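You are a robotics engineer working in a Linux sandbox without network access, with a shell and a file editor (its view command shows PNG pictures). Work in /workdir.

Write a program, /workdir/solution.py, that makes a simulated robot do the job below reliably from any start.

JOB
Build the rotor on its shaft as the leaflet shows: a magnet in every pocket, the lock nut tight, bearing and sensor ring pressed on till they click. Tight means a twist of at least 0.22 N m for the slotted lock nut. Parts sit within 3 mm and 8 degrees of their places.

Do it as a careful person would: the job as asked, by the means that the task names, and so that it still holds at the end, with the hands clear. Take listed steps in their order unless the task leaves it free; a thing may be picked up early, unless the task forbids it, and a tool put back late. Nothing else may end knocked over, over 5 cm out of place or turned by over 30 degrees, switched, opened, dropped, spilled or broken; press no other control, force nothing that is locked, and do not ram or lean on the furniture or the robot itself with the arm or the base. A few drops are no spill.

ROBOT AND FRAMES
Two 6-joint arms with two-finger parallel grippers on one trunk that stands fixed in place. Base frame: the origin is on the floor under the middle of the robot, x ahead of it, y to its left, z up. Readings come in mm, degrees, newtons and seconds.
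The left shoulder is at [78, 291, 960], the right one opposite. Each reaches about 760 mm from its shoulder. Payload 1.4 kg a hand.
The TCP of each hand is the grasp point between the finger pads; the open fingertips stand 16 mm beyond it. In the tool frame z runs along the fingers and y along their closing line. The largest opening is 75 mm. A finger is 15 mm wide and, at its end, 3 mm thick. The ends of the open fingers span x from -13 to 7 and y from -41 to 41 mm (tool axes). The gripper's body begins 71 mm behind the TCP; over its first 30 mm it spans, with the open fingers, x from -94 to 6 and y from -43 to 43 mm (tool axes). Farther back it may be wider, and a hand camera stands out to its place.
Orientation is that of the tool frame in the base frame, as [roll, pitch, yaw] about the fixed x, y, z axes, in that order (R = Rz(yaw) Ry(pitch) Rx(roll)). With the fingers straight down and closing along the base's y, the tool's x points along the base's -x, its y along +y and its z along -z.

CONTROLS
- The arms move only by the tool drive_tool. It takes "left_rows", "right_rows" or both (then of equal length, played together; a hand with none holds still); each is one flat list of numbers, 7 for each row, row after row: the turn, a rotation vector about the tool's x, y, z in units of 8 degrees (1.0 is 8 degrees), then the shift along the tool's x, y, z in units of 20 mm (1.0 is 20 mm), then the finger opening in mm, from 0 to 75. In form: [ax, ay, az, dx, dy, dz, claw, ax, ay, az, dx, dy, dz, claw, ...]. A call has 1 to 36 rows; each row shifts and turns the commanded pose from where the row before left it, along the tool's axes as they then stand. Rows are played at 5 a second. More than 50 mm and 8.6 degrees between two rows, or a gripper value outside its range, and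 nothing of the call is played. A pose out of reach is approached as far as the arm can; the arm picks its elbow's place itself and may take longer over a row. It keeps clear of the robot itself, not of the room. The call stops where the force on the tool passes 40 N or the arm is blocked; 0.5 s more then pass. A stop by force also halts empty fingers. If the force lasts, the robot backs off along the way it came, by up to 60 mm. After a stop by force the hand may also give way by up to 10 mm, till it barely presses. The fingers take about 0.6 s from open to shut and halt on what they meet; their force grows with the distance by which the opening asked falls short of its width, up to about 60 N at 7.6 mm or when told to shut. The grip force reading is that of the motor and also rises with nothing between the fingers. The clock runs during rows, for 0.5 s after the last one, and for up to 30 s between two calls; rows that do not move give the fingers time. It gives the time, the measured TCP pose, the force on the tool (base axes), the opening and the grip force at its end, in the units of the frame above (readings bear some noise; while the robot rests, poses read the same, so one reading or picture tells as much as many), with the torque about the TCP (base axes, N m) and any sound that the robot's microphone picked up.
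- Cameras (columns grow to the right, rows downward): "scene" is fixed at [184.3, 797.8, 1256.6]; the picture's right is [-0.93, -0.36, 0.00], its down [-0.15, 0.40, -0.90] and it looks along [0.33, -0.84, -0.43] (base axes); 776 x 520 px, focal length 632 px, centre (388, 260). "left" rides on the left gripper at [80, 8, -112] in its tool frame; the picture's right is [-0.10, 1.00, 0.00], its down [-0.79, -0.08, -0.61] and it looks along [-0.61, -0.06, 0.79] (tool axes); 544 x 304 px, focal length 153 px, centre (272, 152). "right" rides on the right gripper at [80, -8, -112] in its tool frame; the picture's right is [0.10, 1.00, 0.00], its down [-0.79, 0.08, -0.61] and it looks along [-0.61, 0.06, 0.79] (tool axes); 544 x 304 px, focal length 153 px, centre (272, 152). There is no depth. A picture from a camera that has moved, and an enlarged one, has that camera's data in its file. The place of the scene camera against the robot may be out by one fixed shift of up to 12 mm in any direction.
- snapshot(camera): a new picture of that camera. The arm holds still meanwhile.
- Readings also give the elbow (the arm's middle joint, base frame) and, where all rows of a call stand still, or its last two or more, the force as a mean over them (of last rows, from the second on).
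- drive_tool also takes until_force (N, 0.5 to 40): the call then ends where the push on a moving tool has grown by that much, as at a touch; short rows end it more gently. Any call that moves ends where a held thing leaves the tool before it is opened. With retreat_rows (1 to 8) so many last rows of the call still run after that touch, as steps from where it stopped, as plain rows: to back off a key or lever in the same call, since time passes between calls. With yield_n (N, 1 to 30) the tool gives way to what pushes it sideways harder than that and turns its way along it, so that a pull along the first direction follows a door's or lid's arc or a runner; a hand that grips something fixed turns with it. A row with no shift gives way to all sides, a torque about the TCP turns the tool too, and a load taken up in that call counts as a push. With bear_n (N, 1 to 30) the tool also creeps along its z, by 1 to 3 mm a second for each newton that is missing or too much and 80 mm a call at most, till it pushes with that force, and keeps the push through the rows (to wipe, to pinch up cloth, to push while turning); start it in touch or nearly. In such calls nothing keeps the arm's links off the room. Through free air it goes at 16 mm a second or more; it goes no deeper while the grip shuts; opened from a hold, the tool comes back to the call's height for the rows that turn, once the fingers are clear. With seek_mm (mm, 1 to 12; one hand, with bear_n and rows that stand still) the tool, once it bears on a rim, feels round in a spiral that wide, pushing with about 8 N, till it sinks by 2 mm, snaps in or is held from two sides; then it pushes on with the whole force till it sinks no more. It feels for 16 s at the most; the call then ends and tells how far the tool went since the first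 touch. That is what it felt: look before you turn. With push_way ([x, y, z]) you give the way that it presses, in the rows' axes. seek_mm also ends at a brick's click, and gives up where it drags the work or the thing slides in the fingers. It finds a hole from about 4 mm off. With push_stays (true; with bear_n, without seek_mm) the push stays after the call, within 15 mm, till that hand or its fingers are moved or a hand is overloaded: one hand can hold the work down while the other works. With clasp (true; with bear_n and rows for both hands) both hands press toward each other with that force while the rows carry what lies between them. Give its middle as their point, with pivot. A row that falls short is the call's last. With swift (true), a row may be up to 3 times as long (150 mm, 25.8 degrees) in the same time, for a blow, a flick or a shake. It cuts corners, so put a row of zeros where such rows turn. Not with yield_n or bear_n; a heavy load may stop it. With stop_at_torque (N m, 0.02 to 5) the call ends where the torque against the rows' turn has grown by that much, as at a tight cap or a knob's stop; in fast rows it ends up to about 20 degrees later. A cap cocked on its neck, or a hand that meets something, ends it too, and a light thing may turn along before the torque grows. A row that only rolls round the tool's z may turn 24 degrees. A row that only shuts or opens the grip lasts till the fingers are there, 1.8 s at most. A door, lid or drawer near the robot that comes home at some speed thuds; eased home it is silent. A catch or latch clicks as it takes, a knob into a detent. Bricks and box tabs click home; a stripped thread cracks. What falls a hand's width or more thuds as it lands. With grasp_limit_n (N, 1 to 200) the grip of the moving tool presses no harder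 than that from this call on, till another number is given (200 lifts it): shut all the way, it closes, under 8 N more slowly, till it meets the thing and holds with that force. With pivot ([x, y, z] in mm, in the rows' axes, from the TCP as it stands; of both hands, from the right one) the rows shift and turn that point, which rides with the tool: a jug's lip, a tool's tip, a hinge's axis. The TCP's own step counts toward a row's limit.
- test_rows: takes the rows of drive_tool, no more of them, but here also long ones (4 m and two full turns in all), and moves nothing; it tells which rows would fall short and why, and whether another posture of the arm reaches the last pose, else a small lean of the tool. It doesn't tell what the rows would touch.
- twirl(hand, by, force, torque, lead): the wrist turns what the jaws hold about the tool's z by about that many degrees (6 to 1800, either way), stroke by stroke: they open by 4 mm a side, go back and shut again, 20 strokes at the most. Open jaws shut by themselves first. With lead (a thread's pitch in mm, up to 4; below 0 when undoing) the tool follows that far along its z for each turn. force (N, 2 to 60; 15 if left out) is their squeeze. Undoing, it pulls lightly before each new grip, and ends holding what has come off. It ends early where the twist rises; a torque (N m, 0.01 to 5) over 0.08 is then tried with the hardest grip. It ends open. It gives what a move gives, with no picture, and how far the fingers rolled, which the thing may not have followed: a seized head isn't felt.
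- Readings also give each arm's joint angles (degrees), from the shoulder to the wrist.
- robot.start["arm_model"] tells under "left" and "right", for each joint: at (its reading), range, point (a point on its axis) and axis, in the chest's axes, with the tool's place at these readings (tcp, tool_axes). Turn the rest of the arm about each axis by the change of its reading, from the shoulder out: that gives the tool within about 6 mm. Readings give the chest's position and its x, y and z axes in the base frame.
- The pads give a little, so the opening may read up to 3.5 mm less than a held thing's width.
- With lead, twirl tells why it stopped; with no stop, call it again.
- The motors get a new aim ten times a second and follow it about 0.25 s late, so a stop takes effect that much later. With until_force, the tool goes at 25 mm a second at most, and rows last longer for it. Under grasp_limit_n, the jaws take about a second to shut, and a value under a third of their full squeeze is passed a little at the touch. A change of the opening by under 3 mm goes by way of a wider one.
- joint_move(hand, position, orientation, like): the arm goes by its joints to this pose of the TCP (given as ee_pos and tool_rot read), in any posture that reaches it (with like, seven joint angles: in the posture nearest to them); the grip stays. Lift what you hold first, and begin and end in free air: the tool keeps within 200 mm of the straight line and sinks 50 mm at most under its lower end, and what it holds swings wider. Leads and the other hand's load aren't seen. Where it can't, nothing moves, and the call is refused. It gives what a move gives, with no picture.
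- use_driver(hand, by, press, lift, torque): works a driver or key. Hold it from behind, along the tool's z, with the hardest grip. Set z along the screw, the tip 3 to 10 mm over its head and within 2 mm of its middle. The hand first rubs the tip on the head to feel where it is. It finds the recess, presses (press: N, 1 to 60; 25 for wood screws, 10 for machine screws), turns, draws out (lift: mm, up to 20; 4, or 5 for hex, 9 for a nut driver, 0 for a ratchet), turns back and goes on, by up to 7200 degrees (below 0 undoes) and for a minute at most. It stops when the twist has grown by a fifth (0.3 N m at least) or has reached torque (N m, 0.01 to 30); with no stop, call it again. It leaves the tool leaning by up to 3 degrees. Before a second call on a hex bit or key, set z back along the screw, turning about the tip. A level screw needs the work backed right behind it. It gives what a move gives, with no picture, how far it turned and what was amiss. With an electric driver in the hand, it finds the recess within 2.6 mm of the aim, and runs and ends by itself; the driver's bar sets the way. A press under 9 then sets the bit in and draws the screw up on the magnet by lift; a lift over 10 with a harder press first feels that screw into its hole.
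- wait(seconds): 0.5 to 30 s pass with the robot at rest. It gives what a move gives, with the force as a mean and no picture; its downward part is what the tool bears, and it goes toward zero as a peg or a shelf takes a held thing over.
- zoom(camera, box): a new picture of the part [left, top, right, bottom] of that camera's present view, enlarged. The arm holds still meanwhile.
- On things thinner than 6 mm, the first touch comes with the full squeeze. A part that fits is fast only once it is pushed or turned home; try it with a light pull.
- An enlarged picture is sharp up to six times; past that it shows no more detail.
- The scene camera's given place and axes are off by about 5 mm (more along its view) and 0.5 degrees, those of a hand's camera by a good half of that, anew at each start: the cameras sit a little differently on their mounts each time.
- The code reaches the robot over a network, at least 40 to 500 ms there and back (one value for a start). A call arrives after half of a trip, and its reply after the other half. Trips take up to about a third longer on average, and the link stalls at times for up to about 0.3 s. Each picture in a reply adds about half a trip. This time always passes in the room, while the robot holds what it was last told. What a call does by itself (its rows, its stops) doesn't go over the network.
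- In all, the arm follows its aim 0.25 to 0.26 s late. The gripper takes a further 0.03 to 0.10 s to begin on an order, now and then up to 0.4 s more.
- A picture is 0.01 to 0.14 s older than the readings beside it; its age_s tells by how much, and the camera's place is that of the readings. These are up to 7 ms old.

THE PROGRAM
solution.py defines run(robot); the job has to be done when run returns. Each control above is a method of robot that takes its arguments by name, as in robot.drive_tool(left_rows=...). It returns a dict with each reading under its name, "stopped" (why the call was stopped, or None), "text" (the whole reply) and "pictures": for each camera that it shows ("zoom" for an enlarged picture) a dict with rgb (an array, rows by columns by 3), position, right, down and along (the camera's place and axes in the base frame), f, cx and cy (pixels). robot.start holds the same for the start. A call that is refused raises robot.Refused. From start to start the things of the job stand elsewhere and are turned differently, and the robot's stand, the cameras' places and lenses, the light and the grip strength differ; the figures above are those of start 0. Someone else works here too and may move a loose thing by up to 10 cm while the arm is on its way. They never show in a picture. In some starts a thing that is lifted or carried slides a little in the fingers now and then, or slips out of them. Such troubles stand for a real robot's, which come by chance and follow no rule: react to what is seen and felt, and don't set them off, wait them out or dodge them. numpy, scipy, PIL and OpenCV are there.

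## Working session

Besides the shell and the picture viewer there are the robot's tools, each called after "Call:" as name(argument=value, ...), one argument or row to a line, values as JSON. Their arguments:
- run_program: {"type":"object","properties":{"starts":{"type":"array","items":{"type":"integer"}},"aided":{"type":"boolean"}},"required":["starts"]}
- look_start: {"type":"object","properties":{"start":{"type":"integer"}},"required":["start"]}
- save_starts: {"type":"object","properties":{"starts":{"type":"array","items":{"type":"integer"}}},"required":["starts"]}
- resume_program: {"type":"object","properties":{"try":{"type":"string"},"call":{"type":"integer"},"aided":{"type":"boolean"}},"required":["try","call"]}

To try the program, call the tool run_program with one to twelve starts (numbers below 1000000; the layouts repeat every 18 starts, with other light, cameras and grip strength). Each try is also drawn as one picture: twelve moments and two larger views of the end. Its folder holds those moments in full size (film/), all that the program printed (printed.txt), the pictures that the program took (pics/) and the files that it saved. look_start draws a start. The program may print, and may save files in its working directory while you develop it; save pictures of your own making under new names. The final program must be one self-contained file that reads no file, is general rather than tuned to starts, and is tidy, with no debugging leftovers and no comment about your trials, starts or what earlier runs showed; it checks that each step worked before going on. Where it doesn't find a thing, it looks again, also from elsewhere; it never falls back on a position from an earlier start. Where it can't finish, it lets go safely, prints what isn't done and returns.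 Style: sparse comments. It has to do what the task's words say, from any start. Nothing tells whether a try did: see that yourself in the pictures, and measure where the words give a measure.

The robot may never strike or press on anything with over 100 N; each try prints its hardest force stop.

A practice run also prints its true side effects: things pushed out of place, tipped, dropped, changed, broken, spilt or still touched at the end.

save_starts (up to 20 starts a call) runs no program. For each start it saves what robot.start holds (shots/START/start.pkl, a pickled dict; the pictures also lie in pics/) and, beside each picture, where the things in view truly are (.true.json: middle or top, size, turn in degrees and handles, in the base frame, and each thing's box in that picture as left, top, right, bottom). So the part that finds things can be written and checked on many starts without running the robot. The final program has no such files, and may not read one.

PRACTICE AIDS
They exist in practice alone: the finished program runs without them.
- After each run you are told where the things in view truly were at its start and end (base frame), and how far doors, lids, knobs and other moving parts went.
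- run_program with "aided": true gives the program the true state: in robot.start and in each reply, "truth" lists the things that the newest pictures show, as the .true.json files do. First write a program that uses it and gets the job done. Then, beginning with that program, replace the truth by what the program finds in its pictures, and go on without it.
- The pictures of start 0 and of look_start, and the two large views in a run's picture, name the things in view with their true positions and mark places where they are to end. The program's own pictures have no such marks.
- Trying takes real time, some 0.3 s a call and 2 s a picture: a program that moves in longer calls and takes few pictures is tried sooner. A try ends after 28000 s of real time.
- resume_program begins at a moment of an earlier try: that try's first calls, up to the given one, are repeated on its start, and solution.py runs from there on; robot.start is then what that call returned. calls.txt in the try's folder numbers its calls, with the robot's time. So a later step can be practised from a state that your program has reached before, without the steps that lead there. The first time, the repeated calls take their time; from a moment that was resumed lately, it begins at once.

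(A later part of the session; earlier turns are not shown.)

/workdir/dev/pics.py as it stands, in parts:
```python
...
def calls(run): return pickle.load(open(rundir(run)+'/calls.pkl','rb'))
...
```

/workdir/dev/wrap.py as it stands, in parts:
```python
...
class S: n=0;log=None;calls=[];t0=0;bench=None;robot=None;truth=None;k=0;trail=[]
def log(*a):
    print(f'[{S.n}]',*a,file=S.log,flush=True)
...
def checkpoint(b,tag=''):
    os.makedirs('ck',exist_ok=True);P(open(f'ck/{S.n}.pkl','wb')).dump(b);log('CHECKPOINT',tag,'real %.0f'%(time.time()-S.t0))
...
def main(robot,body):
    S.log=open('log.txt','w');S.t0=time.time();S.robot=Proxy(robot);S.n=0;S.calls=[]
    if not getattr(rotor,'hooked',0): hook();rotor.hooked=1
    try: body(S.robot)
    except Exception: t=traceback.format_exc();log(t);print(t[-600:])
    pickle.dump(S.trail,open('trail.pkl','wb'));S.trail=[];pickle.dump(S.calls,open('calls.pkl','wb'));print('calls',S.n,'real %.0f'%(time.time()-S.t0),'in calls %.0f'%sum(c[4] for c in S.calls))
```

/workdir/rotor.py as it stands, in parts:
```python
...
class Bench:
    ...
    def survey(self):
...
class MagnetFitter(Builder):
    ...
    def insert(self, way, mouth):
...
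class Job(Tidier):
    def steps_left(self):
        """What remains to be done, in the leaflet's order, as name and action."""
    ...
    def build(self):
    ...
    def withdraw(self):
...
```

```bash
cd /workdir; cat src/i_magnets.py src/j_nut.py
```

```text
# ---------------------------------------------------------------- magnets

TIPPED = rot_y(8)  # a magnet enters with its leading edge lowest
ENTRY_AIMS = [(-3.4, 0), (-3.4, 0), (-3.8, 0.5), (-3.8, -0.5), (-2.2, 0), (-4.8, 0), (-3.4, 1.0), (-3.4, -1.0)]
POCKET_TOP = Shape([outline(rectangle(-2.5, 2.5, -8.5, 8.5), 0, 0, 0.9, 1.0)], [])


def leading_edge(grip):
    return np.array([(MAGNET_SIZE[:2].sum() - grip.width) / 2, 0.0, 0.0])


def tipped_at(mouth, grip, x, y=0.0):
    return mouth @ frame(leading_edge(grip) + [x, y, 0], TIPPED) @ frame(-leading_edge(grip))


def mouth_of(stack_pose, k):
    return stack_pose @ upright(0, 0, SHAPES["stack"].height, POCKET_ANGLES[k]) @ frame((POCKET_RADIUS, 0, 0))


class MagnetFitter(Builder):

    def ways_into_pocket(self, mouth):
        def stance(at, grip):
            return tipped_at(raised(at, -6), grip, -0.5), grip.width + (4 if grip is FACE_GRIP else 0), -0.6

        ways = self.ways("magnet", mouth, self.obstacles(), 30, stance)
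        return charged(ways, lambda way: (min(0, way.lean - 25) / 20) ** 2 + repeats(way, self.top_stack().tried))

    def next_magnet(self, stack, pockets):
        """The magnet and pocket to do next, such that the later ones are left with suitable magnets too."""
        mouths = [mouth_of(stack.pose, k) for k in pockets]
        if self.all("stack"):
            mouths += [raised(mouth_of(stack.pose, k), stack.shape.height) for k in range(6)]
        magnets = self.all("magnet")
        ways_out, ways_in = [self.ways_out(m) for m in magnets], [self.ways_into_pocket(m) for m in mouths]
        plans = [[paired(out, into) for out in ways_out] for into in ways_in]
        costs = np.array([[plan.cost if plan else 60 for plan in row] for row in plans])
        pairs = [(i, j) for i, j in zip(*linear_sum_assignment(costs)) if i < len(pockets)]
        i, j = min(pairs, key=lambda p: costs[p] + (20 if plans[p[0]][p[1]] and self.parked(plans[p[0]][p[1]].pick.arm) else 0))
        return magnets[j], pockets[i], ways_in[i]

    def add_magnet(self):
        stack = self.top_stack()
        magnet, k, ways_in = self.next_magnet(stack, stack.empty)
        way = self.fetch(magnet, ways_in)
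        self.insert(way, facing(mouth_of(stack.pose, k), way))
        magnet.pose = raised(mouth_of(stack.pose, k), -MAGNET_SIZE[2])
        if not self.filled(way.arm, stack, k):
            magnet.lose()
            raise Trouble("a magnet missed its pocket")
        self.note_filled(magnet, stack, k)

    def note_filled(self, magnet, stack, k):
        magnet.pose, magnet.built = raised(mouth_of(stack.pose, k), -MAGNET_SIZE[2]), True
        stack.empty.remove(k)

    def filled(self, arm, stack, k):
        """Whether a magnet's light top lies flush in this pocket."""
        inside = np.array([(x, y, 0) for x in (-1, 0, 1) for y in range(-6, 7, 2)])
        for q in [None] + list(self.lookouts(arm))[::-1]:
            if q is not None:
                self.travel(arm, q)
            eye = self.lens[arm.side]
            eye.camera, blockers = arm.pose @ arm.mount, [(FIXTURE, self.fixture.pose), (HandShape(arm.width), arm.pose)]
            if eye.blocked(apply(mouth_of(stack.pose, k), inside), blockers, 1.5).mean() > 0.3:
                continue
            view = self.look(arm.side, padded(stack.outer_points(), 8))
            fit = locate(view, stack.shape, stack.pose, [5, 5, 5, 0.5, 0.5, 2], 6, None, blockers)
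            if fit.score < 0.5:
                continue
            mouth = mouth_of(fit.pose, k)
            light, face = (np.median(view.sample(view.rgb, view.project(P[~view.blocked(P, blockers)])))
                           for P in (apply(mouth, inside), apply(fit.pose, circle(26.8, 26)[:, :3])))
            top = refine([view], POCKET_TOP, mouth, mouth, [0.4, 0.4, 0.4, 0.3, 0.3, 1.5], blockers, (3, 2, 2))
            note("filled", light / face, top.score)
            return light > 0.6 * face and top.score > 0.5
        raise Trouble("a pocket cannot be seen")

    def see_pocket(self, arm, mouth):
        """The pocket's mouth as this hand sees it now."""
        stack, magnet = self.top_stack(), arm.held
        magnet.pose = arm.pose @ arm.grip
        view = self.look(arm.side, padded(np.vstack([magnet.outer_points(), stack.outer_points()]), 3))
        fit = locate(view, stack.shape, stack.pose, [5, 5, 5, 0.5, 0.5, 2], 6, None, self.blockers(stack))
        return fit.pose @ inv(stack.pose) @ mouth

    def insert(self, way, mouth):
        arm = way.arm
        self.travel(arm, arm.solve(raised(tipped_at(mouth, way.grip, -3), 22) @ inv(arm.facing)))
        self.check_hold(arm)
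        seen = self.see_pocket(arm, mouth)
        for aim in ENTRY_AIMS:
            seen = self.enter(way, mouth, seen, aim)
            depth = -apply(inv(seen) @ arm.pose @ arm.facing, leading_edge(way.grip))[2]
            note(" seen", untwist(inv(seen) @ arm.pose @ arm.facing))
            if depth > 3:
                break
            arm.follow([arm.joints + arm.step_for(arm.grip[:3, 3], UP * (4 + depth))], 4)
        else:
            self.top_stack().tried.append(way)
            raise Trouble("a magnet does not go into its pocket")
        self.let_go(arm, way.grip.width + 6)
        arm.rise(28)

    def enter(self, way, mouth, seen, aim):
        """Lands the held magnet's leading edge in the pocket and drags it in; gives the mouth as last seen."""
        arm = way.arm
        edge = apply(arm.facing, leading_edge(way.grip))

        def at():
            return apply(inv(seen) @ arm.pose, edge) - leading_edge(way.grip)

        def above(height):
            return frame(-arm.drift(edge)[0] * height) @ tipped_at(seen, way.grip, *aim) @ inv(arm.facing)

        arm.move(above(7), 8)
        seen = self.see_pocket(arm, mouth)
        note(" hover", at())
        for _ in range(5):
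            height = at()[2]
            miss = apply(above(np.clip(height, 2.5, 8)), edge) - apply(arm.pose, edge)
            turn = -yaw_of(inv(seen) @ arm.pose @ arm.facing)
            if (abs(miss @ seen[:3, :2]) < [1.5, 0.5]).all() and abs(turn) < 1.5 and height > 0.7:
                break
            arm.trim(edge, miss, turn)
            note(" trim", at())
        for _ in range(3):
            if at()[2] > 0.3:
                arm.lower(edge, at()[2] + 2.5)
        note(" touch", at())
        for reach in (0.5, 3.5, 7.0):
            x, y, z = at()
            steps = [arm.step_for(edge, seen[:3, :3] @ [reach - x, -y, depth - z]) for depth in (min(z, 0) - 3, -11)]
            arm.follow(arm.joints + steps, 2, abs(steps[-1]) > 0.01, learn=False)
            note(" drag", at())
            if at()[2] < -4.5 or at()[0] > -1:
                break
        return self.see_pocket(arm, mouth)


# ---------------------------------------------------------------- lock nut, bearing and sensor ring

THREAD_START = 124.5
TURNING_GRIP = GRIPS["nut"]._replace(height=4.5)
TIGHT = 0.55  # N m as read from the motors, well clear of their friction
SEATS = {"bearing": 131.7, "ring": 143.3}


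class Finisher(MagnetFitter):
    tight = False

    def sweep(self, arm, lean):
        """The widest range of headings through which this hand can turn the nut clockwise."""
        cloud, runs = self.obstacles(*self.built()), [[]]
        out = bearing_from(arm.side, self.fixture.spot)
        for heading in out + np.arange(90, -91, -5):
            M = upright(*self.fixture.spot, TABLE + self.top(), heading) @ hand_on(TURNING_GRIP, lean)
            if self.strain(arm, M, heading, 12) < math.inf and self.clearance(M, 44, cloud) > 3:
                runs[-1].append(heading)
            else:
                runs.append([])
        run = max(runs, key=len)
        return (run[0], run[-1]) if run else (out, out)

    def ways_onto_end(self, kind, height):
        seat = self.fixture.pose @ frame((0, 0, height))
        ways = self.ways(kind, seat, self.obstacles(*self.built()), SHAFT_TOP + 16 - height)
        return {key: way for key, way in ways.items() if way.lean <= 40}

    def bring_over_shaft(self, way):
        arm = way.arm
        self.travel(arm, arm.solve(raised(facing(self.fixture.pose, way), SHAFT_TOP + 12) @ inv(arm.facing)))

    def swing(self, way, F, height, first, last):
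        """Takes the fingers round the shaft's axis from one heading to another."""
        arm = way.arm
        path = [arm.solve(upright(*F[:2, 3], F[2, 3] + height, heading) @ hand_on(TURNING_GRIP, way.lean))
                for heading in np.linspace(first, last, int(abs(first - last) / 5) + 2)]
        arm.follow([q for q in path if q is not None], learn=False, ease=0.2)

    def turning_way(self):
        ways = [Way(0, arm, lean, TURNING_GRIP, 0) for arm in self.arms.values() for lean in range(15, 41, 5)]
        return max(ways, key=lambda way: -np.diff(self.sweep(way.arm, way.lean))[0] - 1.5 * abs(way.lean - 25))

    def start_nut(self):
        """Sets the nut on its thread and gives it a first turn."""
        nut = self.all("nut")[0]
        ways = self.ways_onto_end("nut", THREAD_START)
        sweeps = {key: self.sweep(way.arm, way.lean) for key, way in ways.items()}
        ways = {key: way._replace(cost=way.cost + ((way.lean - 25) / 15) ** 2) for key, way in ways.items()
                if sweeps[key][0] - sweeps[key][1] >= 40}
        way = self.fetch(nut, ways)
        first, last = self.sweep(way.arm, way.lean)
        first = min(first, (first + last) / 2 + 30)
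        self.bring_over_shaft(way._replace(heading=first))
        F = self.thread_on(way.arm, THREAD_START + 1.5)
        self.swing(way, F, THREAD_START - 4.5, first, last)
        self.let_go(way.arm, TURNING_GRIP.opening)
        nut.pose, nut.built = self.fixture.pose @ frame((0, 0, THREAD_START)), True
        way.arm.rise(40)

    def tighten_nut(self):
        """Runs the nut down with a light grip, and then turns it in short steps till the twist is high."""
        nut, way = self.all("nut", True)[0], self.turning_way()
        arm, (first, last) = way.arm, self.sweep(way.arm, way.lean)
        note("TURN", arm.side, way.lean, first, last)
        start = upright(*nut.pose[:3, 3], first) @ hand_on(TURNING_GRIP, way.lean)
        self.travel(arm, arm.solve(raised(start, 40)), TURNING_GRIP.opening)
        height, F = self.measure(arm, nut)
        arm.move(F @ inv(self.fixture.pose) @ start)
        for _ in range(int(3000 / (first - last)) + 3):
            height, F = self.measure(arm, nut)
            note("NUT", height)
            if height is None:
                raise Trouble("the nut is not seen on its thread")
            near = height - self.top() < (first - last) / 360 + 0.5
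            arm.fingers(0, 60 if near else 14)
            steps = np.linspace(first, last, math.ceil((first - last) / 20) + 1 if near else 2)
            for a, b in itertools.pairwise(steps):
                self.swing(way, F, height - 0.5, a, b)
                note("torque", arm.torque, arm.width)
                if arm.torque > TIGHT or arm.width < 24:
                    break
            tight = arm.torque > TIGHT and arm.width > 24
            if tight:
                arm.ease()
            arm.fingers(TURNING_GRIP.opening)
            if tight:
                height, _ = self.measure(arm, nut)
                note("NUT", height)
                arm.rise(45)
                if height is not None and height < self.top() + 1.2:
                    self.tight = True
                    return
                raise Trouble("the nut binds before it is down")
            self.swing(way, F, height, b, first)
        raise Trouble("the nut does not come tight")

    def press_on(self, kind):
        part, seat = self.all(kind)[0], SEATS[kind]
        ways = charged(self.ways_onto_end(kind, seat), lambda way: ((way.lean - 15) / 12) ** 2)
        way = self.fetch(part, ways)
        arm = way.arm
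        self.bring_over_shaft(way)
        arm.clicked = False
        self.thread_on(arm, seat + 6)
        for force in (13, 18, 25, 32):
            arm.press(arm.grip[:3, 3], force)
            note("PRESSED", force, arm.clicked)
            if arm.clicked:
                break
        self.let_go(arm, way.grip.opening)
        height, _ = self.measure(arm, part)
        note("SEAT", height)
        arm.rise(35)
        if not arm.clicked and (height is None or height > seat + 0.8):
            part.lose()
            raise Trouble(f"the {kind} does not click home")
        part.pose, part.built = self.fixture.pose @ frame((0, 0, seat)), True
```

```bash
cd /workdir; cat src/k_fallen.py src/l_run.py; cat dev/wrap.py dev/build.sh dev/last.sh dev/ed.py dev/sh.py
```

```text
# ---------------------------------------------------------------- things that have fallen or been moved

ATTITUDES = [rot_z(yaw) @ rot_y(pitch) @ rot_x(roll)
             for pitch, step in ((0, 15), (15, 15), (30, 15), (45, 15), (60, 30), (75, 45), (90, 180))
             for roll in range(0, 180, step) for yaw in range(0, 360 if pitch % 90 else 180, 15)]
TIPS = [twist([0, 0, 0, *rot_z(a)[:2, 0] * tilt, 0]) for tilt in (8, 16, 25, 35) for a in range(0, 360, 30)]
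FLIPPED = frame(2 * MAGNET_MIDDLE, rot_x(180))
STANCES = (-41, 56)


def strangeness(view, parts):
    """For each pixel, how unlike the table, a tray or the fixture's base it is."""
    logs = np.log(cv2.GaussianBlur(view.rgb, (0, 0), 1.0) + 8)
    colour = np.dstack([logs.mean(2), logs[..., 0] - logs[..., 1], logs[..., 2] - logs[..., 1]])

    def covered(M, points, grow=0):
        P, mask = apply(M, points), np.zeros(colour.shape[:2], np.uint8)
        if (apply(inv(view.camera), P)[:, 2] > 10).all():
            cv2.fillConvexPoly(mask, cv2.convexHull(view.project(P).clip(-9999, 9999).astype(np.int32)), 1)
        return cv2.dilate(mask, np.ones((2 * grow + 1,) * 2, np.uint8)) > 0

    tops = {"tray": lattice((-40, 40), (-68, 68), [TRAY_HEIGHT]), "fixture": circle(54, 14)[:, :3],
            "stack": circle(28, 26)[:, :3]}
    known, bare, grounds = np.zeros(colour.shape[:2], bool), colour[..., 1] < -0.1, []
    for part in parts:
        whole = np.any([covered(part.pose, solid.points(), 3) for solid in part.shape.solids], 0)
        if part.kind in tops:
            grounds.append((covered(part.pose, tops[part.kind]), 0.2))
            whole &= ~grounds[-1][0]
        known, bare = known | whole, bare & ~whole
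    strange = np.ones(colour.shape[:2], np.float32)
    for mask, leeway in grounds + [(bare, 0.5)]:
        if mask.sum() > 500:
            unlike = norm((colour - np.median(colour[mask], 0)) / [leeway, 0.09, 0.09], axis=2)
            strange = np.where(mask | (leeway > 0.2), np.minimum(strange, (unlike - 0.5) * 1.5), strange)
    return np.where(known, strange.clip(0, 0.3), strange.clip(0, 1)).astype(np.float32)


def strange_places(views, maps, P, blockers):
    """Those of the points round which all the views show something strange."""
    total, count = np.zeros(len(P)), np.zeros(len(P))
    for view, strange in zip(views, maps):
        uv, blur = view.project(P), 4 * view.f / norm(P.mean(0) - view.camera[:3, 3])
        seen = view.inside(uv) & ~view.blocked(P, view.blockers + blockers, 0)
        total += seen * np.log(np.concatenate([view.sample(cv2.GaussianBlur(strange, (0, 0), blur), part)
                                               for part in np.array_split(uv, len(uv) // 30000 + 1)]) + 0.05)
        count += seen
    score = np.exp(total / np.maximum(count, 1)) * (count >= 2) * (0.7 + 0.1 * count)
    for _ in range(4):
        best = P[score.argmax()]
        if score.max() > 0.45:
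            yield P[(norm(P - best, axis=1) < 12) & (score > 0.85 * score.max())].mean(0)
        score[norm(P[:, :2] - best[:2], axis=1) < 16] = 0


def magnet_guesses(views, maps, centre):
    """The poses near this centre whose edges suit all the views best."""
    offsets, tables = lattice(range(-7, 8), range(-7, 8), range(-9, 10)), []
    for view, strange in zip(views, maps):
        uv, k = view.project(centre[None])[0], 1.6 * norm(centre - view.camera[:3, 3]) / view.f
        if view.inside(uv):
            warp = np.c_[k * np.eye(2), 63.5 - k * (uv - 0.5)]
            rgb = cv2.warpAffine(cv2.GaussianBlur(view.rgb, (0, 0), 0.35 / k), warp, (128, 128), borderMode=cv2.BORDER_REPLICATE)
            cx, cy = 64 + k * (view.centre - uv)
            small = View({"rgb": rgb, "f": view.f * k, "cx": cx, "cy": cy}, view.camera)
            edges = np.array(small.responses()) * (0.3 + 0.7 * cv2.dilate(cv2.warpAffine(strange, warp, (128, 128)), None))
            windows = np.lib.stride_tricks.sliding_window_view(np.pad(edges, ((0, 0), (24, 24), (24, 24))), (49, 49), (1, 2))
            tables.append((small, windows, (small.project(centre + offsets) - 40).round().astype(int).clip(0, 48)))
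    guesses = []
    for R in ATTITUDES:
        M, total = frame(centre, R) @ frame(-MAGNET_MIDDLE), np.zeros(len(offsets))
        for small, windows, shifts in tables:
            uv, n, _, _ = small.trace(SHAPES["magnet"], M)
            bins = np.round(np.arctan2(n[::2, 1], n[::2, 0]) * 8 / math.pi).astype(int) % 8
            total += windows[bins, uv[::2, 1].astype(int), uv[::2, 0].astype(int)].mean(0)[shifts[:, 1], shifts[:, 0]]
        guesses.append((total.max(), frame(offsets[total.argmax()]) @ M))
    return [M for _, M in sorted(guesses, key=lambda g: -g[0])[:25]]


def agreement(views, shape, M, sigma, blockers, least=0):
    """Fits a pose to all the views; gives how well each of them, taken alone, bears it out, and the pose."""
    M = refine(views, shape, M, M, sigma, blockers, (7, 5, 3, 3)).pose
    fits = [refine([view], shape, M, M, [0.7, 0.7, 0.7, 1, 1, 1], blockers, (3, 2, 2)) for view in views]
    return sum(f.score * f.count for f in fits) / max(least, 1, sum(f.count for f in fits)), M


def stance_of(grip):
    """The lean at which the hand would hold the part upright."""
    return math.degrees(math.atan2(-grip[0, 2], -grip[2, 2]))


class Tidier(Finisher):

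    def views_of(self, arm, spot, radius):
        """Pictures of a spot from up to three sides, made to agree about a tray that lies there."""
        cloud, views, out = self.obstacles(), [], bearing_from(arm.side, spot)
        floor = min(self.floor(spot), TABLE + self.top())
        trays = [t for t in self.all("tray") if not t.lost and norm(t.spot - spot) < 110]
        stations = sorted(itertools.product(range(30, 220, 15), (5, 20, 35), (95, 140, 185)), key=lambda s: s[0] + 3 * s[1] + s[2])
        for turn in (-50, 0, 50):
            for back, lean, height in stations:
                M = frame([*spot, floor + height] - rot_z(out + turn)[:, 0] * back, leaning(out + turn, lean))
                if margin(arm.solve(M)) > 3 and self.clearance(M, 75, cloud) > 14:
                    self.travel(arm, arm.solve(M), 75)
                    views.append(self.look(arm.side, padded(np.array([[*spot, TABLE + 10], [*spot, floor + 15]]), radius)))
                    break
        for view, tray in itertools.product(views, trays[:1]):
            seen = self.sight_tray(view, tray, 12)
            if seen is not None and view is views[0]:
                self.move_tray(tray, seen)
            elif seen is not None:
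                view.camera = tray.pose @ inv(seen) @ view.camera
        return views

    def find_magnet(self, magnet, views, spot):
        near = [p for p in self.standing() if norm(p.spot - spot) < 190]
        blockers, maps = [(p.shape, p.pose) for p in near], [strangeness(view, near) for view in views]
        body = (magnet.shape.cloud() - MAGNET_MIDDLE) * [0.6, 0.85, 0.85] + MAGNET_MIDDLE

        def rated(M, sigma, bonus=0.0):
            score, M = agreement(views, magnet.shape, M, sigma, blockers, 200)
            P, strange = apply(M, body), [0.0]
            for view, image in zip(views, maps):
                uv = view.project(P)
                strange += list(view.sample(image, uv)[view.inside(uv) & ~view.blocked(P, view.blockers + blockers, 0)])
            return score * np.mean(strange) + bonus, M

        def rested(M):
            k = np.argmax(abs(M[2, :3]))
            middle, R = apply(M, MAGNET_MIDDLE), rot(np.degrees(np.cross(M[:3, k], UP * np.sign(M[2, k])))) @ M[:3, :3]
            return frame([*middle[:2], self.floor(middle[:2]) + MAGNET_SIZE[k] / 2], R) @ frame(-MAGNET_MIDDLE)

        slots = [tray.pose @ slot for tray in near if tray.kind == "tray" for slot in TRAY_SLOTS]
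        slots = [M for M in slots if all(norm(p.spot - M[:2, 3]) > 5 for p in near if p.kind == "magnet")]
        options = [(rated(M, [0.6, 0.6, 0.5, 3, 4, 2], 0.1)[0], M) for M in slots]
        top = int(self.top()) if norm(spot - self.fixture.spot) < 80 else 12
        grid = lattice(range(-60, 61, 3), range(-60, 61, 3), [*range(2, 33, 3), *range(top - 1, top + 16, 3)]) + [*spot, TABLE]
        for centre in strange_places(views, maps, grid, blockers):
            if any(score > 0.65 for score, _ in options):
                break
            loose = [rated(M, [3, 3, 3, 10, 10, 10]) for M in magnet_guesses(views, maps, centre)]
            lying = [rested(M) for _, M in sorted(loose, key=lambda o: -o[0])[:8]]
            options += [o for o in loose if apply(o[1], body)[:, 2].min() > TABLE - 2.5]
            options += [rated(M, spread(M, 3, 0.7, 0.3, 10), 0.08) for M in lying]
        score, M = max(options, key=lambda o: o[0], default=(0, None))
        note("FOUND", score, None if M is None else (apply(M, MAGNET_MIDDLE), M[2, :3]))
        if score < 0.53:
            return False
        magnet.pose = M if M[2, 2] >= 0 else M @ FLIPPED
        for tray in self.all("tray"):
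            if (abs(apply(inv(tray.pose), magnet.middle)[:2]) < [52, 80]).all():
                magnet.tray, magnet.slot = tray, inv(tray.pose) @ magnet.pose
        return True

    def find_round(self, part, views, spot):
        shape, blockers = part.shape, self.blockers()
        starts = [(upright(*spot, z), 45) for z in {TABLE, min(self.floor(spot), TABLE + 26)}]
        if norm(spot - self.fixture.spot) < 45:
            heights = np.arange(self.top(), SHAFT_TOP + 2, 5)
            starts += [(self.fixture.pose @ frame(UP * z), 4) for z in heights]
        fits = [locate(view, shape, M, [span, span, 3, 1, 1, 8], span, turns(shape.symmetry, 8), blockers, 5)
                for view in views[::2] for M, span in starts]
        whole = 0.5 * len(shape.fixed)
        options = [agreement(views, shape, f.pose, [5, 5, 4, 1, 1, 4], blockers, whole) for f in fits]
        score, M = max(options, key=lambda o: o[0])
        for view in views:
            tipped = locate(view, shape, M, [6, 6, 6, 6, 6, 8], 12, TIPS, blockers, 6)
            options.append(agreement(views, shape, tipped.pose, [5, 5, 5, 5, 5, 5], blockers, whole))
        if max(s for s, _ in options) > score + 0.08:
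            score, M = max(options, key=lambda o: o[0])
        note("FOUND", part.kind, score, M[:3, 3], tilt_of(M))
        if score < LEAST_SCORE.get(part.kind, 0.62) - 0.07:
            return False
        part.pose = M if tilt_of(M) > 5 else levelled(M, M[2, 3])
        at = inv(self.fixture.pose) @ M
        if part.kind in GRIP_ANGLES and norm(at[:2, 3]) < 5 and at[2, 3] < self.top() + 1.5 and abs(yaw_of(at)) < 8:
            part.pose, part.built = self.fixture.pose @ frame(UP * self.top()), True
        return True

    def leads(self, part):
        """Spots at which to look for a lost part, the likeliest first."""
        yield part.spot
        for k, camera in enumerate(self.viewpoints()):
            if k == 0:
                for arm in self.arms.values():
                    self.park(arm)
            yield from [Part(part.kind, M).spot for M in self.search(camera, part.kind, self.look(camera))]
            if k == 2:
                places = [apply(t.pose, [0, y, 0])[:2] for t in self.all("tray") for y in (-35, 35)]
                places += [self.fixture.spot + rot_z(a)[:2, 0] * 45 for a in range(0, 360, 90)]
                yield from sorted(places, key=lambda p: norm(p - part.spot))

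    def find_tray(self, tray):
        magnets = [m for m in self.parts if m.tray is tray]
        self.parts = [p for p in self.parts if p not in magnets]
        try:
            pose = next((M for camera in self.viewpoints() for M in self.search(camera, "tray", self.look(camera))), None)
        finally:
            self.parts += magnets
        if pose is not None:
            turn = wrap(yaw_of(pose) - yaw_of(tray.pose), 180)
            self.move_tray(tray, upright(*pose[:2, 3], TABLE, yaw_of(tray.pose) + turn))
        return pose is not None

    def find(self, part):
        if part.kind == "tray":
            return self.find_tray(part)
        if part.kind == "magnet" and norm(part.spot - self.fixture.spot) < 45 and self.all("stack", True):
            stack, arm = self.top_stack(), min(self.arms.values(), key=self.parked)
            for k in stack.empty:
                if self.filled(arm, stack, k):
                    self.note_filled(part, stack, k)
                    return True
        for spot in self.leads(part):
            arms = sorted(self.arms.values(), key=lambda arm: norm(spot - SHOULDER[arm.side][:2]))
            for arm in arms[:2 if norm(spot - self.fixture.spot) < 40 else 1]:
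                views = self.views_of(arm, spot, 55 if part.kind == "magnet" else 45 + part.shape.radius)
                if views and (self.find_magnet if part.kind == "magnet" else self.find_round)(part, views, spot):
                    return True
        return False

    def holds(self, part, pose, cloud, standing_only=False):
        """Ways to take a part in any attitude with a level closing line, each with the part's pose foot first."""
        shape, usual = part.shape, GRIPS[part.kind]
        middle, lowest = apply(pose, UP * shape.height / 2), apply(pose, shape.cloud())[:, 2].min()
        if part.kind == "magnet":
            axes = [(pose[:3, k], MAGNET_SIZE[k]) for k in range(3) if abs(pose[2, k]) < 0.6]
        else:
            axes = [(np.cross(UP, pose[:3, 2]), usual.width)]
        for (axis, width), sign, lean in itertools.product(axes, (1, -1), range(10, 51, 5)):
            heading = math.degrees(math.atan2(-sign * axis[0], sign * axis[1]))
            R = leaning(heading, lean)
            M = pose @ FLIPPED if part.kind == "magnet" and pose[:3, 2] @ R[:, 2] > 0 else pose
            stands = abs(M[:3, 2] @ axis) < 0.5 and STANCES[0] < stance_of(R.T @ M[:3, :3]) < STANCES[1]
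            if standing_only and not stands:
                continue
            corner = apply(M, UP * (usual.height + 3)) if stands else middle
            x, y, z = (np.r_[corner[:2], max(corner[2] - 3, lowest - 0.3)] - M[:3, 3]) @ rot_z(heading)
            grip = usual._replace(width=width, opening=min(75, width + 12), height=z, setback=-x, aside=y)
            for arm in self.arms.values():
                way = Way(0, arm, lean, grip, heading)
                cost = self.strain(arm, hand_at(M, way), heading, HOVER)
                if cost < math.inf:
                    cost += self.crowding(raised(hand_at(M, way), 1.5), grip.opening, cloud, -0.5)
                    yield way._replace(cost=cost + 20 * (not stands) + 40 * axis[2] ** 2 + repeats(way, part.tried)), M

    def put_aside(self, arm):
        """Stands the held part on a clear spot; a magnet that is held badly for that is laid where it can be taken better."""
        part, cloud, base = arm.held, self.obstacles(), None
        if part.kind == "magnet" and (abs(arm.grip[1, 2]) > 0.5 or not STANCES[0] - 4 < stance_of(arm.grip) < STANCES[1] + 4):
            bases = [inv(frame(UP * height / 2) @ turn @ lying @ frame(-MAGNET_MIDDLE))
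                     for lying, height in zip(LYING, MAGNET_SIZE) for turn in (np.eye(4), frame(R=rot_x(180)))]
            base = min(bases, key=lambda b: abs(stance_of(arm.grip @ b) - 15) + 200 * abs((arm.grip @ b)[1, 2]))
        options = []
        for spot, heading in itertools.product(self.free_spots(part), range(0, 360, 15)):
            place = upright(*spot, TABLE, heading)
            M = place @ inv(headed(arm.grip if base is None else arm.grip @ base))
            cost = self.strain(arm, M, heading, 35)
            if cost < math.inf:
                cost += self.crowding(raised(M, 3), arm.width + 14, cloud, 0)
                if base is not None:
                    cost += min((way.cost for way, _ in self.holds(part, M @ arm.grip, cloud, True)), default=50)
            options.append((cost, place))
        cost, place = min(options, key=lambda o: o[0])
        note("ASIDE", cost, untwist(place), base is not None, stance_of(arm.grip))
        if cost == math.inf:
            raise Trouble(f"there is no room to put a {part.kind} down")
        self.set_down(arm, place, base)

    def set_right(self, part):
        way, pose = min(self.holds(part, part.pose, self.obstacles(part)), key=lambda o: o[0].cost, default=(None, None))
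        if way is None or way.cost == math.inf:
            raise Trouble(f"a {part.kind} has fallen where no hand can take it")
        note("HOLD", way.cost, way.arm.side, way[2:])
        part.pose = pose
        if part.tray:
            part.slot = inv(part.tray.pose) @ pose
        if self.approach(part, way):
            self.grab(part, way)
            self.put_aside(way.arm)

    def free_hands(self):
        for arm in self.arms.values():
            if not self.parked(arm):
                if not arm.held:
                    arm.send([arm.rest()] * 3, [min(75.0, max(arm.width + 14, 27))] * 3)
                arm.rise(self.headroom((arm.pose @ arm.grip if arm.held else arm.pose)[:3, 3]))
            if arm.held:
                self.put_aside(arm)

    def tidy(self):
        """After a trouble: frees the hands, finds what is lost, and sets right what has fallen over."""
        self.free_hands()
        for part in list(self.parts):
            if part.lost and not self.find(part):
                raise Trouble(f"a {part.kind} was not found again")
            part.lost = False
        for part in self.parts * 4:
            if part.askew and not part.built and part.kind != "tray":
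                self.set_right(part)


# ---------------------------------------------------------------- the job

class Job(Tidier):

    def steps_left(self):
        """What remains to be done, in the leaflet's order, as name and action."""
        discs, stacks = len(self.all("disc", True)), self.all("stack", True)
        empty = [len(stack.empty) for stack in sorted(stacks, key=lambda p: p.pose[2, 3])] + [6, 6]
        steps = [("lower disc", discs < 1, lambda: self.add_keyed("disc")),
                 ("lower stack", len(stacks) < 1, lambda: self.add_keyed("stack")),
                 (f"{empty[0]} lower magnets", empty[0], self.add_magnet),
                 ("upper stack", len(stacks) < 2, lambda: self.add_keyed("stack")),
                 (f"{empty[1]} upper magnets", empty[1], self.add_magnet),
                 ("upper disc", discs < 2, lambda: self.add_keyed("disc")),
                 ("lock nut", not self.all("nut", True), self.start_nut),
                 ("tightening the nut", not self.tight, self.tighten_nut),
                 ("bearing", not self.all("bearing", True), lambda: self.press_on("bearing")),
                 ("sensor ring", not self.all("ring", True), lambda: self.press_on("ring"))]
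        return [(name, action) for name, left, action in steps if left]

    def build(self):
        troubles = 0
        while self.steps_left():
            try:
                if troubles:
                    self.tidy()
                for name, action in self.steps_left()[:1]:
                    note("STEP", name)
                    action()
                troubles = 0
            except (Trouble, self.robot.Refused) as trouble:
                note("TROUBLE", trouble)
                troubles += 1
                if troubles > 9:
                    raise

    def withdraw(self):
        try:
            self.free_hands()
            for arm in self.arms.values():
                self.park(arm)
        except (Trouble, self.robot.Refused) as trouble:
            print("While withdrawing:", trouble)


def run(robot):
    job = Job(robot)
    try:
        job.survey()
        job.build()
    except (Trouble, robot.Refused) as trouble:
        print("Stopped:", trouble)
    job.withdraw()
    left = [name for name, _ in job.steps_left()]
    print("Not done: " + ", ".join(left) if left else "The rotor is built.")
"""dev harness: logs calls, draws fits, keeps checkpoints"""
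import sys,os,time,pickle,json,traceback,io,glob
sys.path.insert(0,'/workdir');sys.path.insert(0,'/workdir/dev')
import numpy as np,cv2
import rotor
np.set_printoptions(precision=2,suppress=True,linewidth=220)
class S: n=0;log=None;calls=[];t0=0;bench=None;robot=None;truth=None;k=0;trail=[]
def log(*a):
    print(f'[{S.n}]',*a,file=S.log,flush=True)
class Proxy:
    def __init__(s,r): s._r=r;s.start=r.start;s.Refused=r.Refused
    def __getattr__(s,name):
        if name.startswith('_'): raise AttributeError(name)
        f=getattr(s._r,name)
        def call(**k):
            t=time.time();S.n+=1
            try:r=f(**k)
            except Exception as e: log('REFUSED',name,e);raise
            e={a:b for a,b in r.items() if a!='pictures'}
            if r.get('pictures'): e['pictures']={c:{a:b for a,b in p.items() if a!='rgb'} for c,p in r['pictures'].items()}
            if r.get('truth'): S.truth=r['truth']
            S.calls.append((S.n,name,k,e,time.time()-t))
            if r.get('heard'): log('HEARD',r['heard'])
            if r.get('stopped') or 'reach' in r.get('text','') or 'ound' in r.get('text',''): log('TEXT',name,r.get('stopped'),'|',' / '.join(l for l in r['text'].split('\n') if not l.startswith(('left_','right_','chest','time_s')))[:400])
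            return r
        return call
class P(pickle.Pickler):
    def persistent_id(s,o):
        if isinstance(o,Proxy):return 'robot'
        if isinstance(o,rotor.Shape) and name_of(o)!='Shape': return name_of(o)
class U(pickle.Unpickler):
    def persistent_load(s,i): return S.robot if i=='robot' else rotor.FIXTURE if i=='fixture' else rotor.SHAPES[i] if i in rotor.SHAPES else getattr(rotor,i)
def checkpoint(b,tag=''):
    os.makedirs('ck',exist_ok=True);P(open(f'ck/{S.n}.pkl','wb')).dump(b);log('CHECKPOINT',tag,'real %.0f'%(time.time()-S.t0))
def restore(run,n):
    S.n=n;b=U(open(glob.glob(f'/workdir/runs/{run}*/ck/{n}.pkl')[0],'rb')).load()
    l,r=b.arms['left'],b.arms['right'];l.other,r.other=r,l
    for a in (l,r): a.__dict__.setdefault('clicked',False)
    for p in b.parts: p.__dict__.setdefault('lost',False);p.__dict__.setdefault('tried',[])
    b.__class__=rotor.Job
    return b
def draw(view,items,k=2):
    im=cv2.resize(np.clip(view.rgb,0,255).astype('uint8'),None,fx=k,fy=k,interpolation=cv2.INTER_CUBIC)
    for shape,M,bl,col in items:
        for a in view.trace(shape,M,bl)[0]: cv2.circle(im,(int(a[0]*k),int(a[1]*k)),1,col,-1)
    return im
def name_of(shape): return 'fixture' if shape is rotor.FIXTURE else ([k for k,v in rotor.SHAPES.items() if v is shape]+[k for k,v in vars(rotor).items() if v is shape]+[type(shape).__name__])[0]
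def hook():
    loc=rotor.locate
    def locate(view,shape,prior,sigma,span,variants=None,blockers=(),keep=3):
        f=loc(view,shape,prior,sigma,span,variants,blockers,keep)
        log('  fit',name_of(shape),'%.2f'%f.score,f.count,rotor.untwist(np.linalg.inv(prior)@f.pose))
        view.__dict__.setdefault('drawn',{})[name_of(shape),tuple((f.pose[:3,3]/15).round())]=(shape,f.pose,blockers,(255,0,0) if f.score>.5 else (255,255,0))
        os.makedirs('fit',exist_ok=True);cv2.imwrite(f'fit/{view.__dict__.setdefault("num",S.n)}.jpg',draw(view,view.drawn.values())[...,::-1],[1,85])
        S.k+=1;P(open(f'fit/{view.num}_{S.k}.pkl','wb')).dump((dict(f=view.f,cx=view.centre[0],cy=view.centre[1]),view.camera,view.blockers,shape,prior,sigma,span,variants,blockers,keep,f))
        return f
    rotor.locate=locate;rotor.note=log
    fol=rotor.Arm.follow
    def follow(s,path,*a,**k):
        q0=s.joints;r=fol(s,path,*a,**k);g=np.atleast_2d(path)[-1]
        S.trail.append((s.side,s.q.copy(),s.aim-s.q+s.sag(s.q),s.way.copy(),s.joints-q0,s.weight,k.get('learn',True)));log('  mv',s.side[0],'dq',(g-q0).round(1),'err',s.joints-g,'mm',s.pose[:3,3]-s.pose_at(g)[:3,3]);return r
    rotor.Arm.follow=follow
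def main(robot,body):
    S.log=open('log.txt','w');S.t0=time.time();S.robot=Proxy(robot);S.n=0;S.calls=[]
    if not getattr(rotor,'hooked',0): hook();rotor.hooked=1
    try: body(S.robot)
    except Exception: t=traceback.format_exc();log(t);print(t[-600:])
    pickle.dump(S.trail,open('trail.pkl','wb'));S.trail=[];pickle.dump(S.calls,open('calls.pkl','wb'));print('calls',S.n,'real %.0f'%(time.time()-S.t0),'in calls %.0f'%sum(c[4] for c in S.calls))
cat /workdir/src/*.py > /workdir/rotor.py
d=$(ls -d /workdir/runs/* | tail -1); echo $d; cat $d/log.txt | cut -c1-${1:-150}
def sub(f,a,b,c=1):
    f='/workdir/'+f;s=open(f).read();assert a in s,(f,a);open(f,'w').write(s.replace(a,b,c))
def cut(f,a,b,new):
    f='/workdir/'+f;s=open(f).read();i=s.index(a);j=s.index(b,i) if b else len(s);open(f,'w').write(s[:i]+new+s[j:])
import sys,glob,cv2,numpy as np,os
sys.path.insert(0,'/workdir/dev')
import base,pics
# usage: sh.py run cols scale n1 n2 ...  (fit overlay if there, else raw picture; prefix r for raw)
run,cols,scale=sys.argv[1],int(sys.argv[2]),float(sys.argv[3]);ims=[]
if os.path.exists('/workdir/v/a.png'):os.remove('/workdir/v/a.png')
d=glob.glob(f'/workdir/runs/{run}*')[0]
for n in sys.argv[4:]:
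    f=f'{d}/fit/{n}.jpg'
    if os.path.exists(f): im=cv2.imread(f)[...,::-1]
    else: im=pics.raw(run,int(n.lstrip("r")))
    im=cv2.resize(im,(int(1088*scale),int(1088*scale*im.shape[0]/im.shape[1])),interpolation=cv2.INTER_AREA if im.shape[1]>1088*scale else cv2.INTER_CUBIC)
    cv2.putText(im,n,(4,16),0,.55,(255,255,0),2);ims.append(im)
base.sheet(ims,cols,'a')
```

```bash
cd /workdir; cat > dev/full.py <<'EOF'
import sys;sys.path.insert(0,'/workdir/dev')
from wrap import *
from rotor import *
import rotor as R
LIMIT=4500
class Enough(Exception): pass
def body(robot):
    job=Job(robot);S.bench=job
    def nt(*a):
        if a[0] in('STEP','TROUBLE'):
            log(*a,'| real %.0f sim %.0f'%(time.time()-S.t0,S.calls[-1][3].get('time_s',-1)))
            checkpoint(job)
            if a[0]=='TROUBLE': S.troubles.append(f'{S.n}:{a[1]}')
            if time.time()-S.t0>LIMIT: raise Enough()
        else: log(*a)
    R.note=nt;S.troubles=[]
    try:
        job.survey();job.build()
    except (Trouble,robot.Refused) as t: print('Stopped:',t);log('STOPPED',t)
    except Enough: print('time')
    job.withdraw()
    print([n for n,_ in job.steps_left()][:2],len(S.troubles),'troubles')
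def run(robot): main(robot,body)
EOF
cp dev/full.py solution.py; sh dev/build.sh; python3 -c "import rotor"; nproc; free -g | head -2; df -h /workdir | tail -1; du -sh runs
```

```text
2
               total        used        free      shared  buff/cache   available
Mem:               3           0           3           0           0           3
/dev/vda        252G  2.5G   79G   3% /
843M	runs
```

Call:
run_program(
  starts=[18,19,20,21],
  aided=true,
)

```text
start 18: the program ran to its end; ended at 1254 s after 683 calls; force stops 0; side effects: none; picture: runs/040_start18/film.png
truly, at the start (base frame, mm): balance disc middle [587.0, 90.0, 744.0], turned -92.0 degrees; lamination stack middle [512.0, 292.0, 753.0], turned 83.0 degrees; magnet blank middle [313.0, 284.0, 756.0], turned -18.0 degrees; magnet blank middle [299.0, 238.0, 756.0], turned -18.0 degrees; magnet blank middle [284.0, 192.0, 756.0], turned -18.0 degrees; magnet blank middle [359.0, 269.0, 756.0], turned -18.0 degrees; magnet blank middle [344.0, 224.0, 756.0], turned -18.0 degrees; magnet blank middle [330.0, 178.0, 756.0], turned -18.0 degrees; lamination stack middle [427.0, -228.0, 753.0], turned -92.0 degrees; magnet blank middle [412.0, -28.0, 756.0], turned 7.0 degrees; magnet blank middle [418.0, -75.0, 756.0], turned 7.0 degrees; magnet blank middle [424.0, -123.0, 756.0], turned 7.0 degrees; magnet blank middle [460.0, -22.0, 756.0], turned 7.0 degrees; magnet blank middle [465.0, -69.0, 756.0], turned 7.0 degrees; magnet blank middle [471.0, -117.0, 756.0], turned 7.0 degrees; balance disc middle [301.0, -160.0, 744.0], turned 87.0 degrees
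truly, at the end (base frame, mm): balance disc middle [480.0, 100.0, 795.0], turned -91.0 degrees; lamination stack middle [480.0, 100.0, 838.0], turned -91.0 degrees; magnet blank middle [492.0, 118.0, 813.0], turned 57.0 degrees; magnet blank middle [470.0, 119.0, 839.0], turned -61.0 degrees; magnet blank middle [470.0, 119.0, 813.0], turned -63.0 degrees; magnet blank middle [491.0, 81.0, 839.0], turned -61.0 degrees; magnet blank middle [502.0, 100.0, 839.0], turned -1.0 degrees; magnet blank middle [501.0, 100.0, 813.0], turned -3.0 degrees; lamination stack middle [480.0, 100.0, 812.0], turned -93.0 degrees; magnet blank middle [490.0, 81.0, 813.0], turned -63.0 degrees; magnet blank middle [491.0, 119.0, 839.0], turned 59.0 degrees; magnet blank middle [469.0, 81.0, 839.0], turned 59.0 degrees; magnet blank middle [459.0, 100.0, 839.0], turned -1.0 degrees; magnet blank middle [459.0, 102.0, 813.0], turned -3.0 degrees; magnet blank middle [469.0, 82.0, 813.0], turned 57.0 degrees; balance disc middle [480.0, 100.0, 855.0], turned -91.0 degrees
[] 0 troubles
calls 683 real 2264 in calls 2184

start 19: the program ran to its end; ended at 822 s after 486 calls; force stops 0; side effects: none; picture: runs/040_start19/film.png
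truly, at the start (base frame, mm): balance disc middle [519.0, 290.0, 744.0], turned 81.0 degrees; lamination stack middle [505.0, 190.0, 753.0], turned 72.0 degrees; magnet blank middle [303.0, 133.0, 756.0], turned 19.0 degrees; magnet blank middle [318.0, 87.0, 756.0], turned 19.0 degrees; magnet blank middle [334.0, 42.0, 756.0], turned 19.0 degrees; magnet blank middle [348.0, 148.0, 756.0], turned 19.0 degrees; magnet blank middle [364.0, 103.0, 756.0], turned 19.0 degrees; magnet blank middle [380.0, 58.0, 756.0], turned 19.0 degrees; lamination stack middle [491.0, -112.0, 753.0], turned -104.0 degrees; magnet blank middle [447.0, -202.0, 756.0], turned 3.0 degrees; magnet blank middle [449.0, -250.0, 756.0], turned 3.0 degrees; magnet blank middle [451.0, -298.0, 756.0], turned 3.0 degrees; magnet blank middle [494.0, -200.0, 756.0], turned 3.0 degrees; magnet blank middle [497.0, -248.0, 756.0], turned 3.0 degrees; magnet blank middle [499.0, -296.0, 756.0], turned 3.0 degrees; balance disc middle [328.0, -216.0, 744.0], turned 120.0 degrees
truly, at the end (base frame, mm): balance disc middle [480.0, 0.0, 855.0], turned -90.0 degrees; lamination stack middle [480.0, 0.0, 838.0], turned -91.0 degrees; magnet blank middle [469.0, 19.0, 839.0], turned -61.0 degrees; magnet blank middle [469.0, 19.0, 813.0], turned -61.0 degrees; magnet blank middle [491.0, -19.0, 839.0], turned -60.0 degrees; lamination stack middle [480.0, 0.0, 812.0], turned -91.0 degrees; balance disc middle [480.0, 0.0, 795.0], turned -89.0 degrees; slotted lock nut middle [480.0, 0.0, 870.0], turned -39.0 degrees; rotor bearing middle [416.0, 277.0, 745.0], turned 70.0 degrees; sensor ring middle [470.0, -464.0, 745.0], turned -63.0 degrees; magnet holder middle [473.0, -250.0, 746.0],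 turned -88.0 degrees
                      ~~~~~~~~~^^^^^^^^^^^
  File "/workdir/rotor.py", line 734, in bend
    return errors[:6] + (USUAL_SAG + errors[6:12]) * own_weight(self.side, q)
                                                     ~~~~~~~~~~^^^^^^^^^^^^^^
  File "/workdir/rotor.py", line 692, in own_weight
    shoulder, elbow, knuckle, wrist, M = links(side, q)
                                         ~~~~~^^^^^^^^^
  File "/workdir/rotor.py", line 123, in links
    swing, pitch = rot_z(q[0]), rot_y(q[1] + q[2] + q[3] - 180)
                         ~^^^
TypeError: 'NoneType' object is not subscriptable

calls 486 real 1364 in calls 1307

start 20: the program ran to its end; ended at 878 s after 488 calls; force stops 0; side effects: none; picture: runs/040_start20/film.png
truly, at the start (base frame, mm): balance disc middle [505.0, 477.0, 744.0], turned -70.0 degrees; lamination stack middle [545.0, 281.0, 753.0], turned -167.0 degrees; magnet blank middle [409.0, 348.0, 756.0], turned -8.0 degrees; magnet blank middle [402.0, 301.0, 756.0], turned -8.0 degrees; magnet blank middle [395.0, 253.0, 756.0], turned -8.0 degrees; magnet blank middle [449.0, 294.0, 756.0], turned -8.0 degrees; magnet blank middle [443.0, 247.0, 756.0], turned -8.0 degrees; lamination stack middle [392.0, 134.0, 753.0], turned 71.0 degrees; magnet blank middle [420.0, -72.0, 756.0], turned 5.0 degrees; magnet blank middle [424.0, -119.0, 756.0], turned 5.0 degrees; magnet blank middle [428.0, -167.0, 756.0], turned 5.0 degrees; magnet blank middle [468.0, -67.0, 756.0], turned 5.0 degrees; magnet blank middle [472.0, -115.0, 756.0], turned 5.0 degrees; magnet blank middle [476.0, -163.0, 756.0], turned 5.0 degrees; balance disc middle [580.0, -76.0, 744.0], turned -178.0 degrees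; slotted lock nut middle [748.0, -154.0, 745.0], turned 20.0 degrees
truly, at the end (base frame, mm): balance disc middle [530.0, 100.0, 795.0], turned -92.0 degrees; lamination stack middle [530.0, 100.0, 812.0], turned -92.0 degrees; magnet blank middle [540.0, 81.0, 813.0], turned -62.0 degrees; magnet blank middle [551.0, 99.0, 813.0], turned -2.0 degrees; magnet blank middle [540.0, 81.0, 839.0], turned -60.0 degrees; magnet blank middle [508.0, 100.0, 813.0], turned -2.0 degrees; magnet blank middle [551.0, 100.0, 839.0], turned -1.0 degrees; magnet blank middle [519.0, 119.0, 813.0], turned -62.0 degrees; lamination stack middle [530.0, 100.0, 838.0], turned -91.0 degrees; balance disc middle [530.0, 100.0, 855.0], turned -90.0 degrees; slotted lock nut middle [530.0, 100.0, 870.0], turned -14.0 degrees; rotor bearing middle [325.0, 252.0, 745.0], turned -152.0 degrees; sensor ring middle [333.0, -196.0, 745.0], turned 43.0 degrees; rotor shaft middle [530.0, 100.0, 824.0], turned -91.0 degrees; magnet holder middle [424.0, 298.0, 746.0], turned -98.0 degrees; leaflet middle [796.0, 211.0, 873.0], turned -74.0 degrees
                      ~~~~~~~~~^^^^^^^^^^^
  File "/workdir/rotor.py", line 734, in bend
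    return errors[:6] + (USUAL_SAG + errors[6:12]) * own_weight(self.side, q)
                                                     ~~~~~~~~~~^^^^^^^^^^^^^^
  File "/workdir/rotor.py", line 692, in own_weight
    shoulder, elbow, knuckle, wrist, M = links(side, q)
                                         ~~~~~^^^^^^^^^
  File "/workdir/rotor.py", line 123, in links
    swing, pitch = rot_z(q[0]), rot_y(q[1] + q[2] + q[3] - 180)
                         ~^^^
TypeError: 'NoneType' object is not subscriptable

calls 488 real 1470 in calls 1409

start 21: the program ran to its end; ended at 1156 s after 606 calls; force stops 0; side effects: none; picture: runs/040_start21/film.png
truly, at the start (base frame, mm): balance disc middle [495.0, 206.0, 744.0], turned -170.0 degrees; lamination stack middle [411.0, 492.0, 753.0], turned 11.0 degrees; magnet blank middle [293.0, 264.0, 756.0], turned 37.0 degrees; magnet blank middle [322.0, 226.0, 756.0], turned 37.0 degrees; magnet blank middle [350.0, 187.0, 756.0], turned 37.0 degrees; magnet blank middle [332.0, 293.0, 756.0], turned 37.0 degrees; magnet blank middle [360.0, 254.0, 756.0], turned 37.0 degrees; magnet blank middle [389.0, 216.0, 756.0], turned 37.0 degrees; lamination stack middle [469.0, -241.0, 753.0], turned -106.0 degrees; magnet blank middle [404.0, -57.0, 756.0], turned -16.0 degrees; magnet blank middle [391.0, -103.0, 756.0], turned -16.0 degrees; magnet blank middle [378.0, -149.0, 756.0], turned -16.0 degrees; magnet blank middle [450.0, -70.0, 756.0], turned -16.0 degrees; magnet blank middle [437.0, -116.0, 756.0], turned -16.0 degrees; magnet blank middle [424.0, -162.0, 756.0], turned -16.0 degrees; balance disc middle [360.0, 43.0, 744.0], turned 133.0 degrees
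truly, at the end (base frame, mm): balance disc middle [480.0, 100.0, 795.0], turned -91.0 degrees; lamination stack middle [480.0, 100.0, 812.0], turned -93.0 degrees; magnet blank middle [501.0, 99.0, 813.0], turned -3.0 degrees; magnet blank middle [491.0, 119.0, 839.0], turned 60.0 degrees; magnet blank middle [469.0, 119.0, 839.0], turned 120.0 degrees; magnet blank middle [501.0, 101.0, 839.0], turned 0.0 degrees; magnet blank middle [469.0, 82.0, 839.0], turned 60.0 degrees; magnet blank middle [469.0, 82.0, 813.0], turned 57.0 degrees; lamination stack middle [480.0, 100.0, 838.0], turned -90.0 degrees; balance disc middle [480.0, 100.0, 855.0], turned -94.0 degrees; slotted lock nut middle [480.0, 100.0, 864.0], turned -135.0 degrees; rotor bearing middle [480.0, 100.0, 877.0], turned 35.0 degrees; sensor ring middle [480.0, 100.0, 889.0], turned -2.0 degrees; magnet holder middle [343.0, 239.0, 746.0], turned -54.0 degrees
[] 0 troubles
calls 606 real 2137 in calls 2068
```

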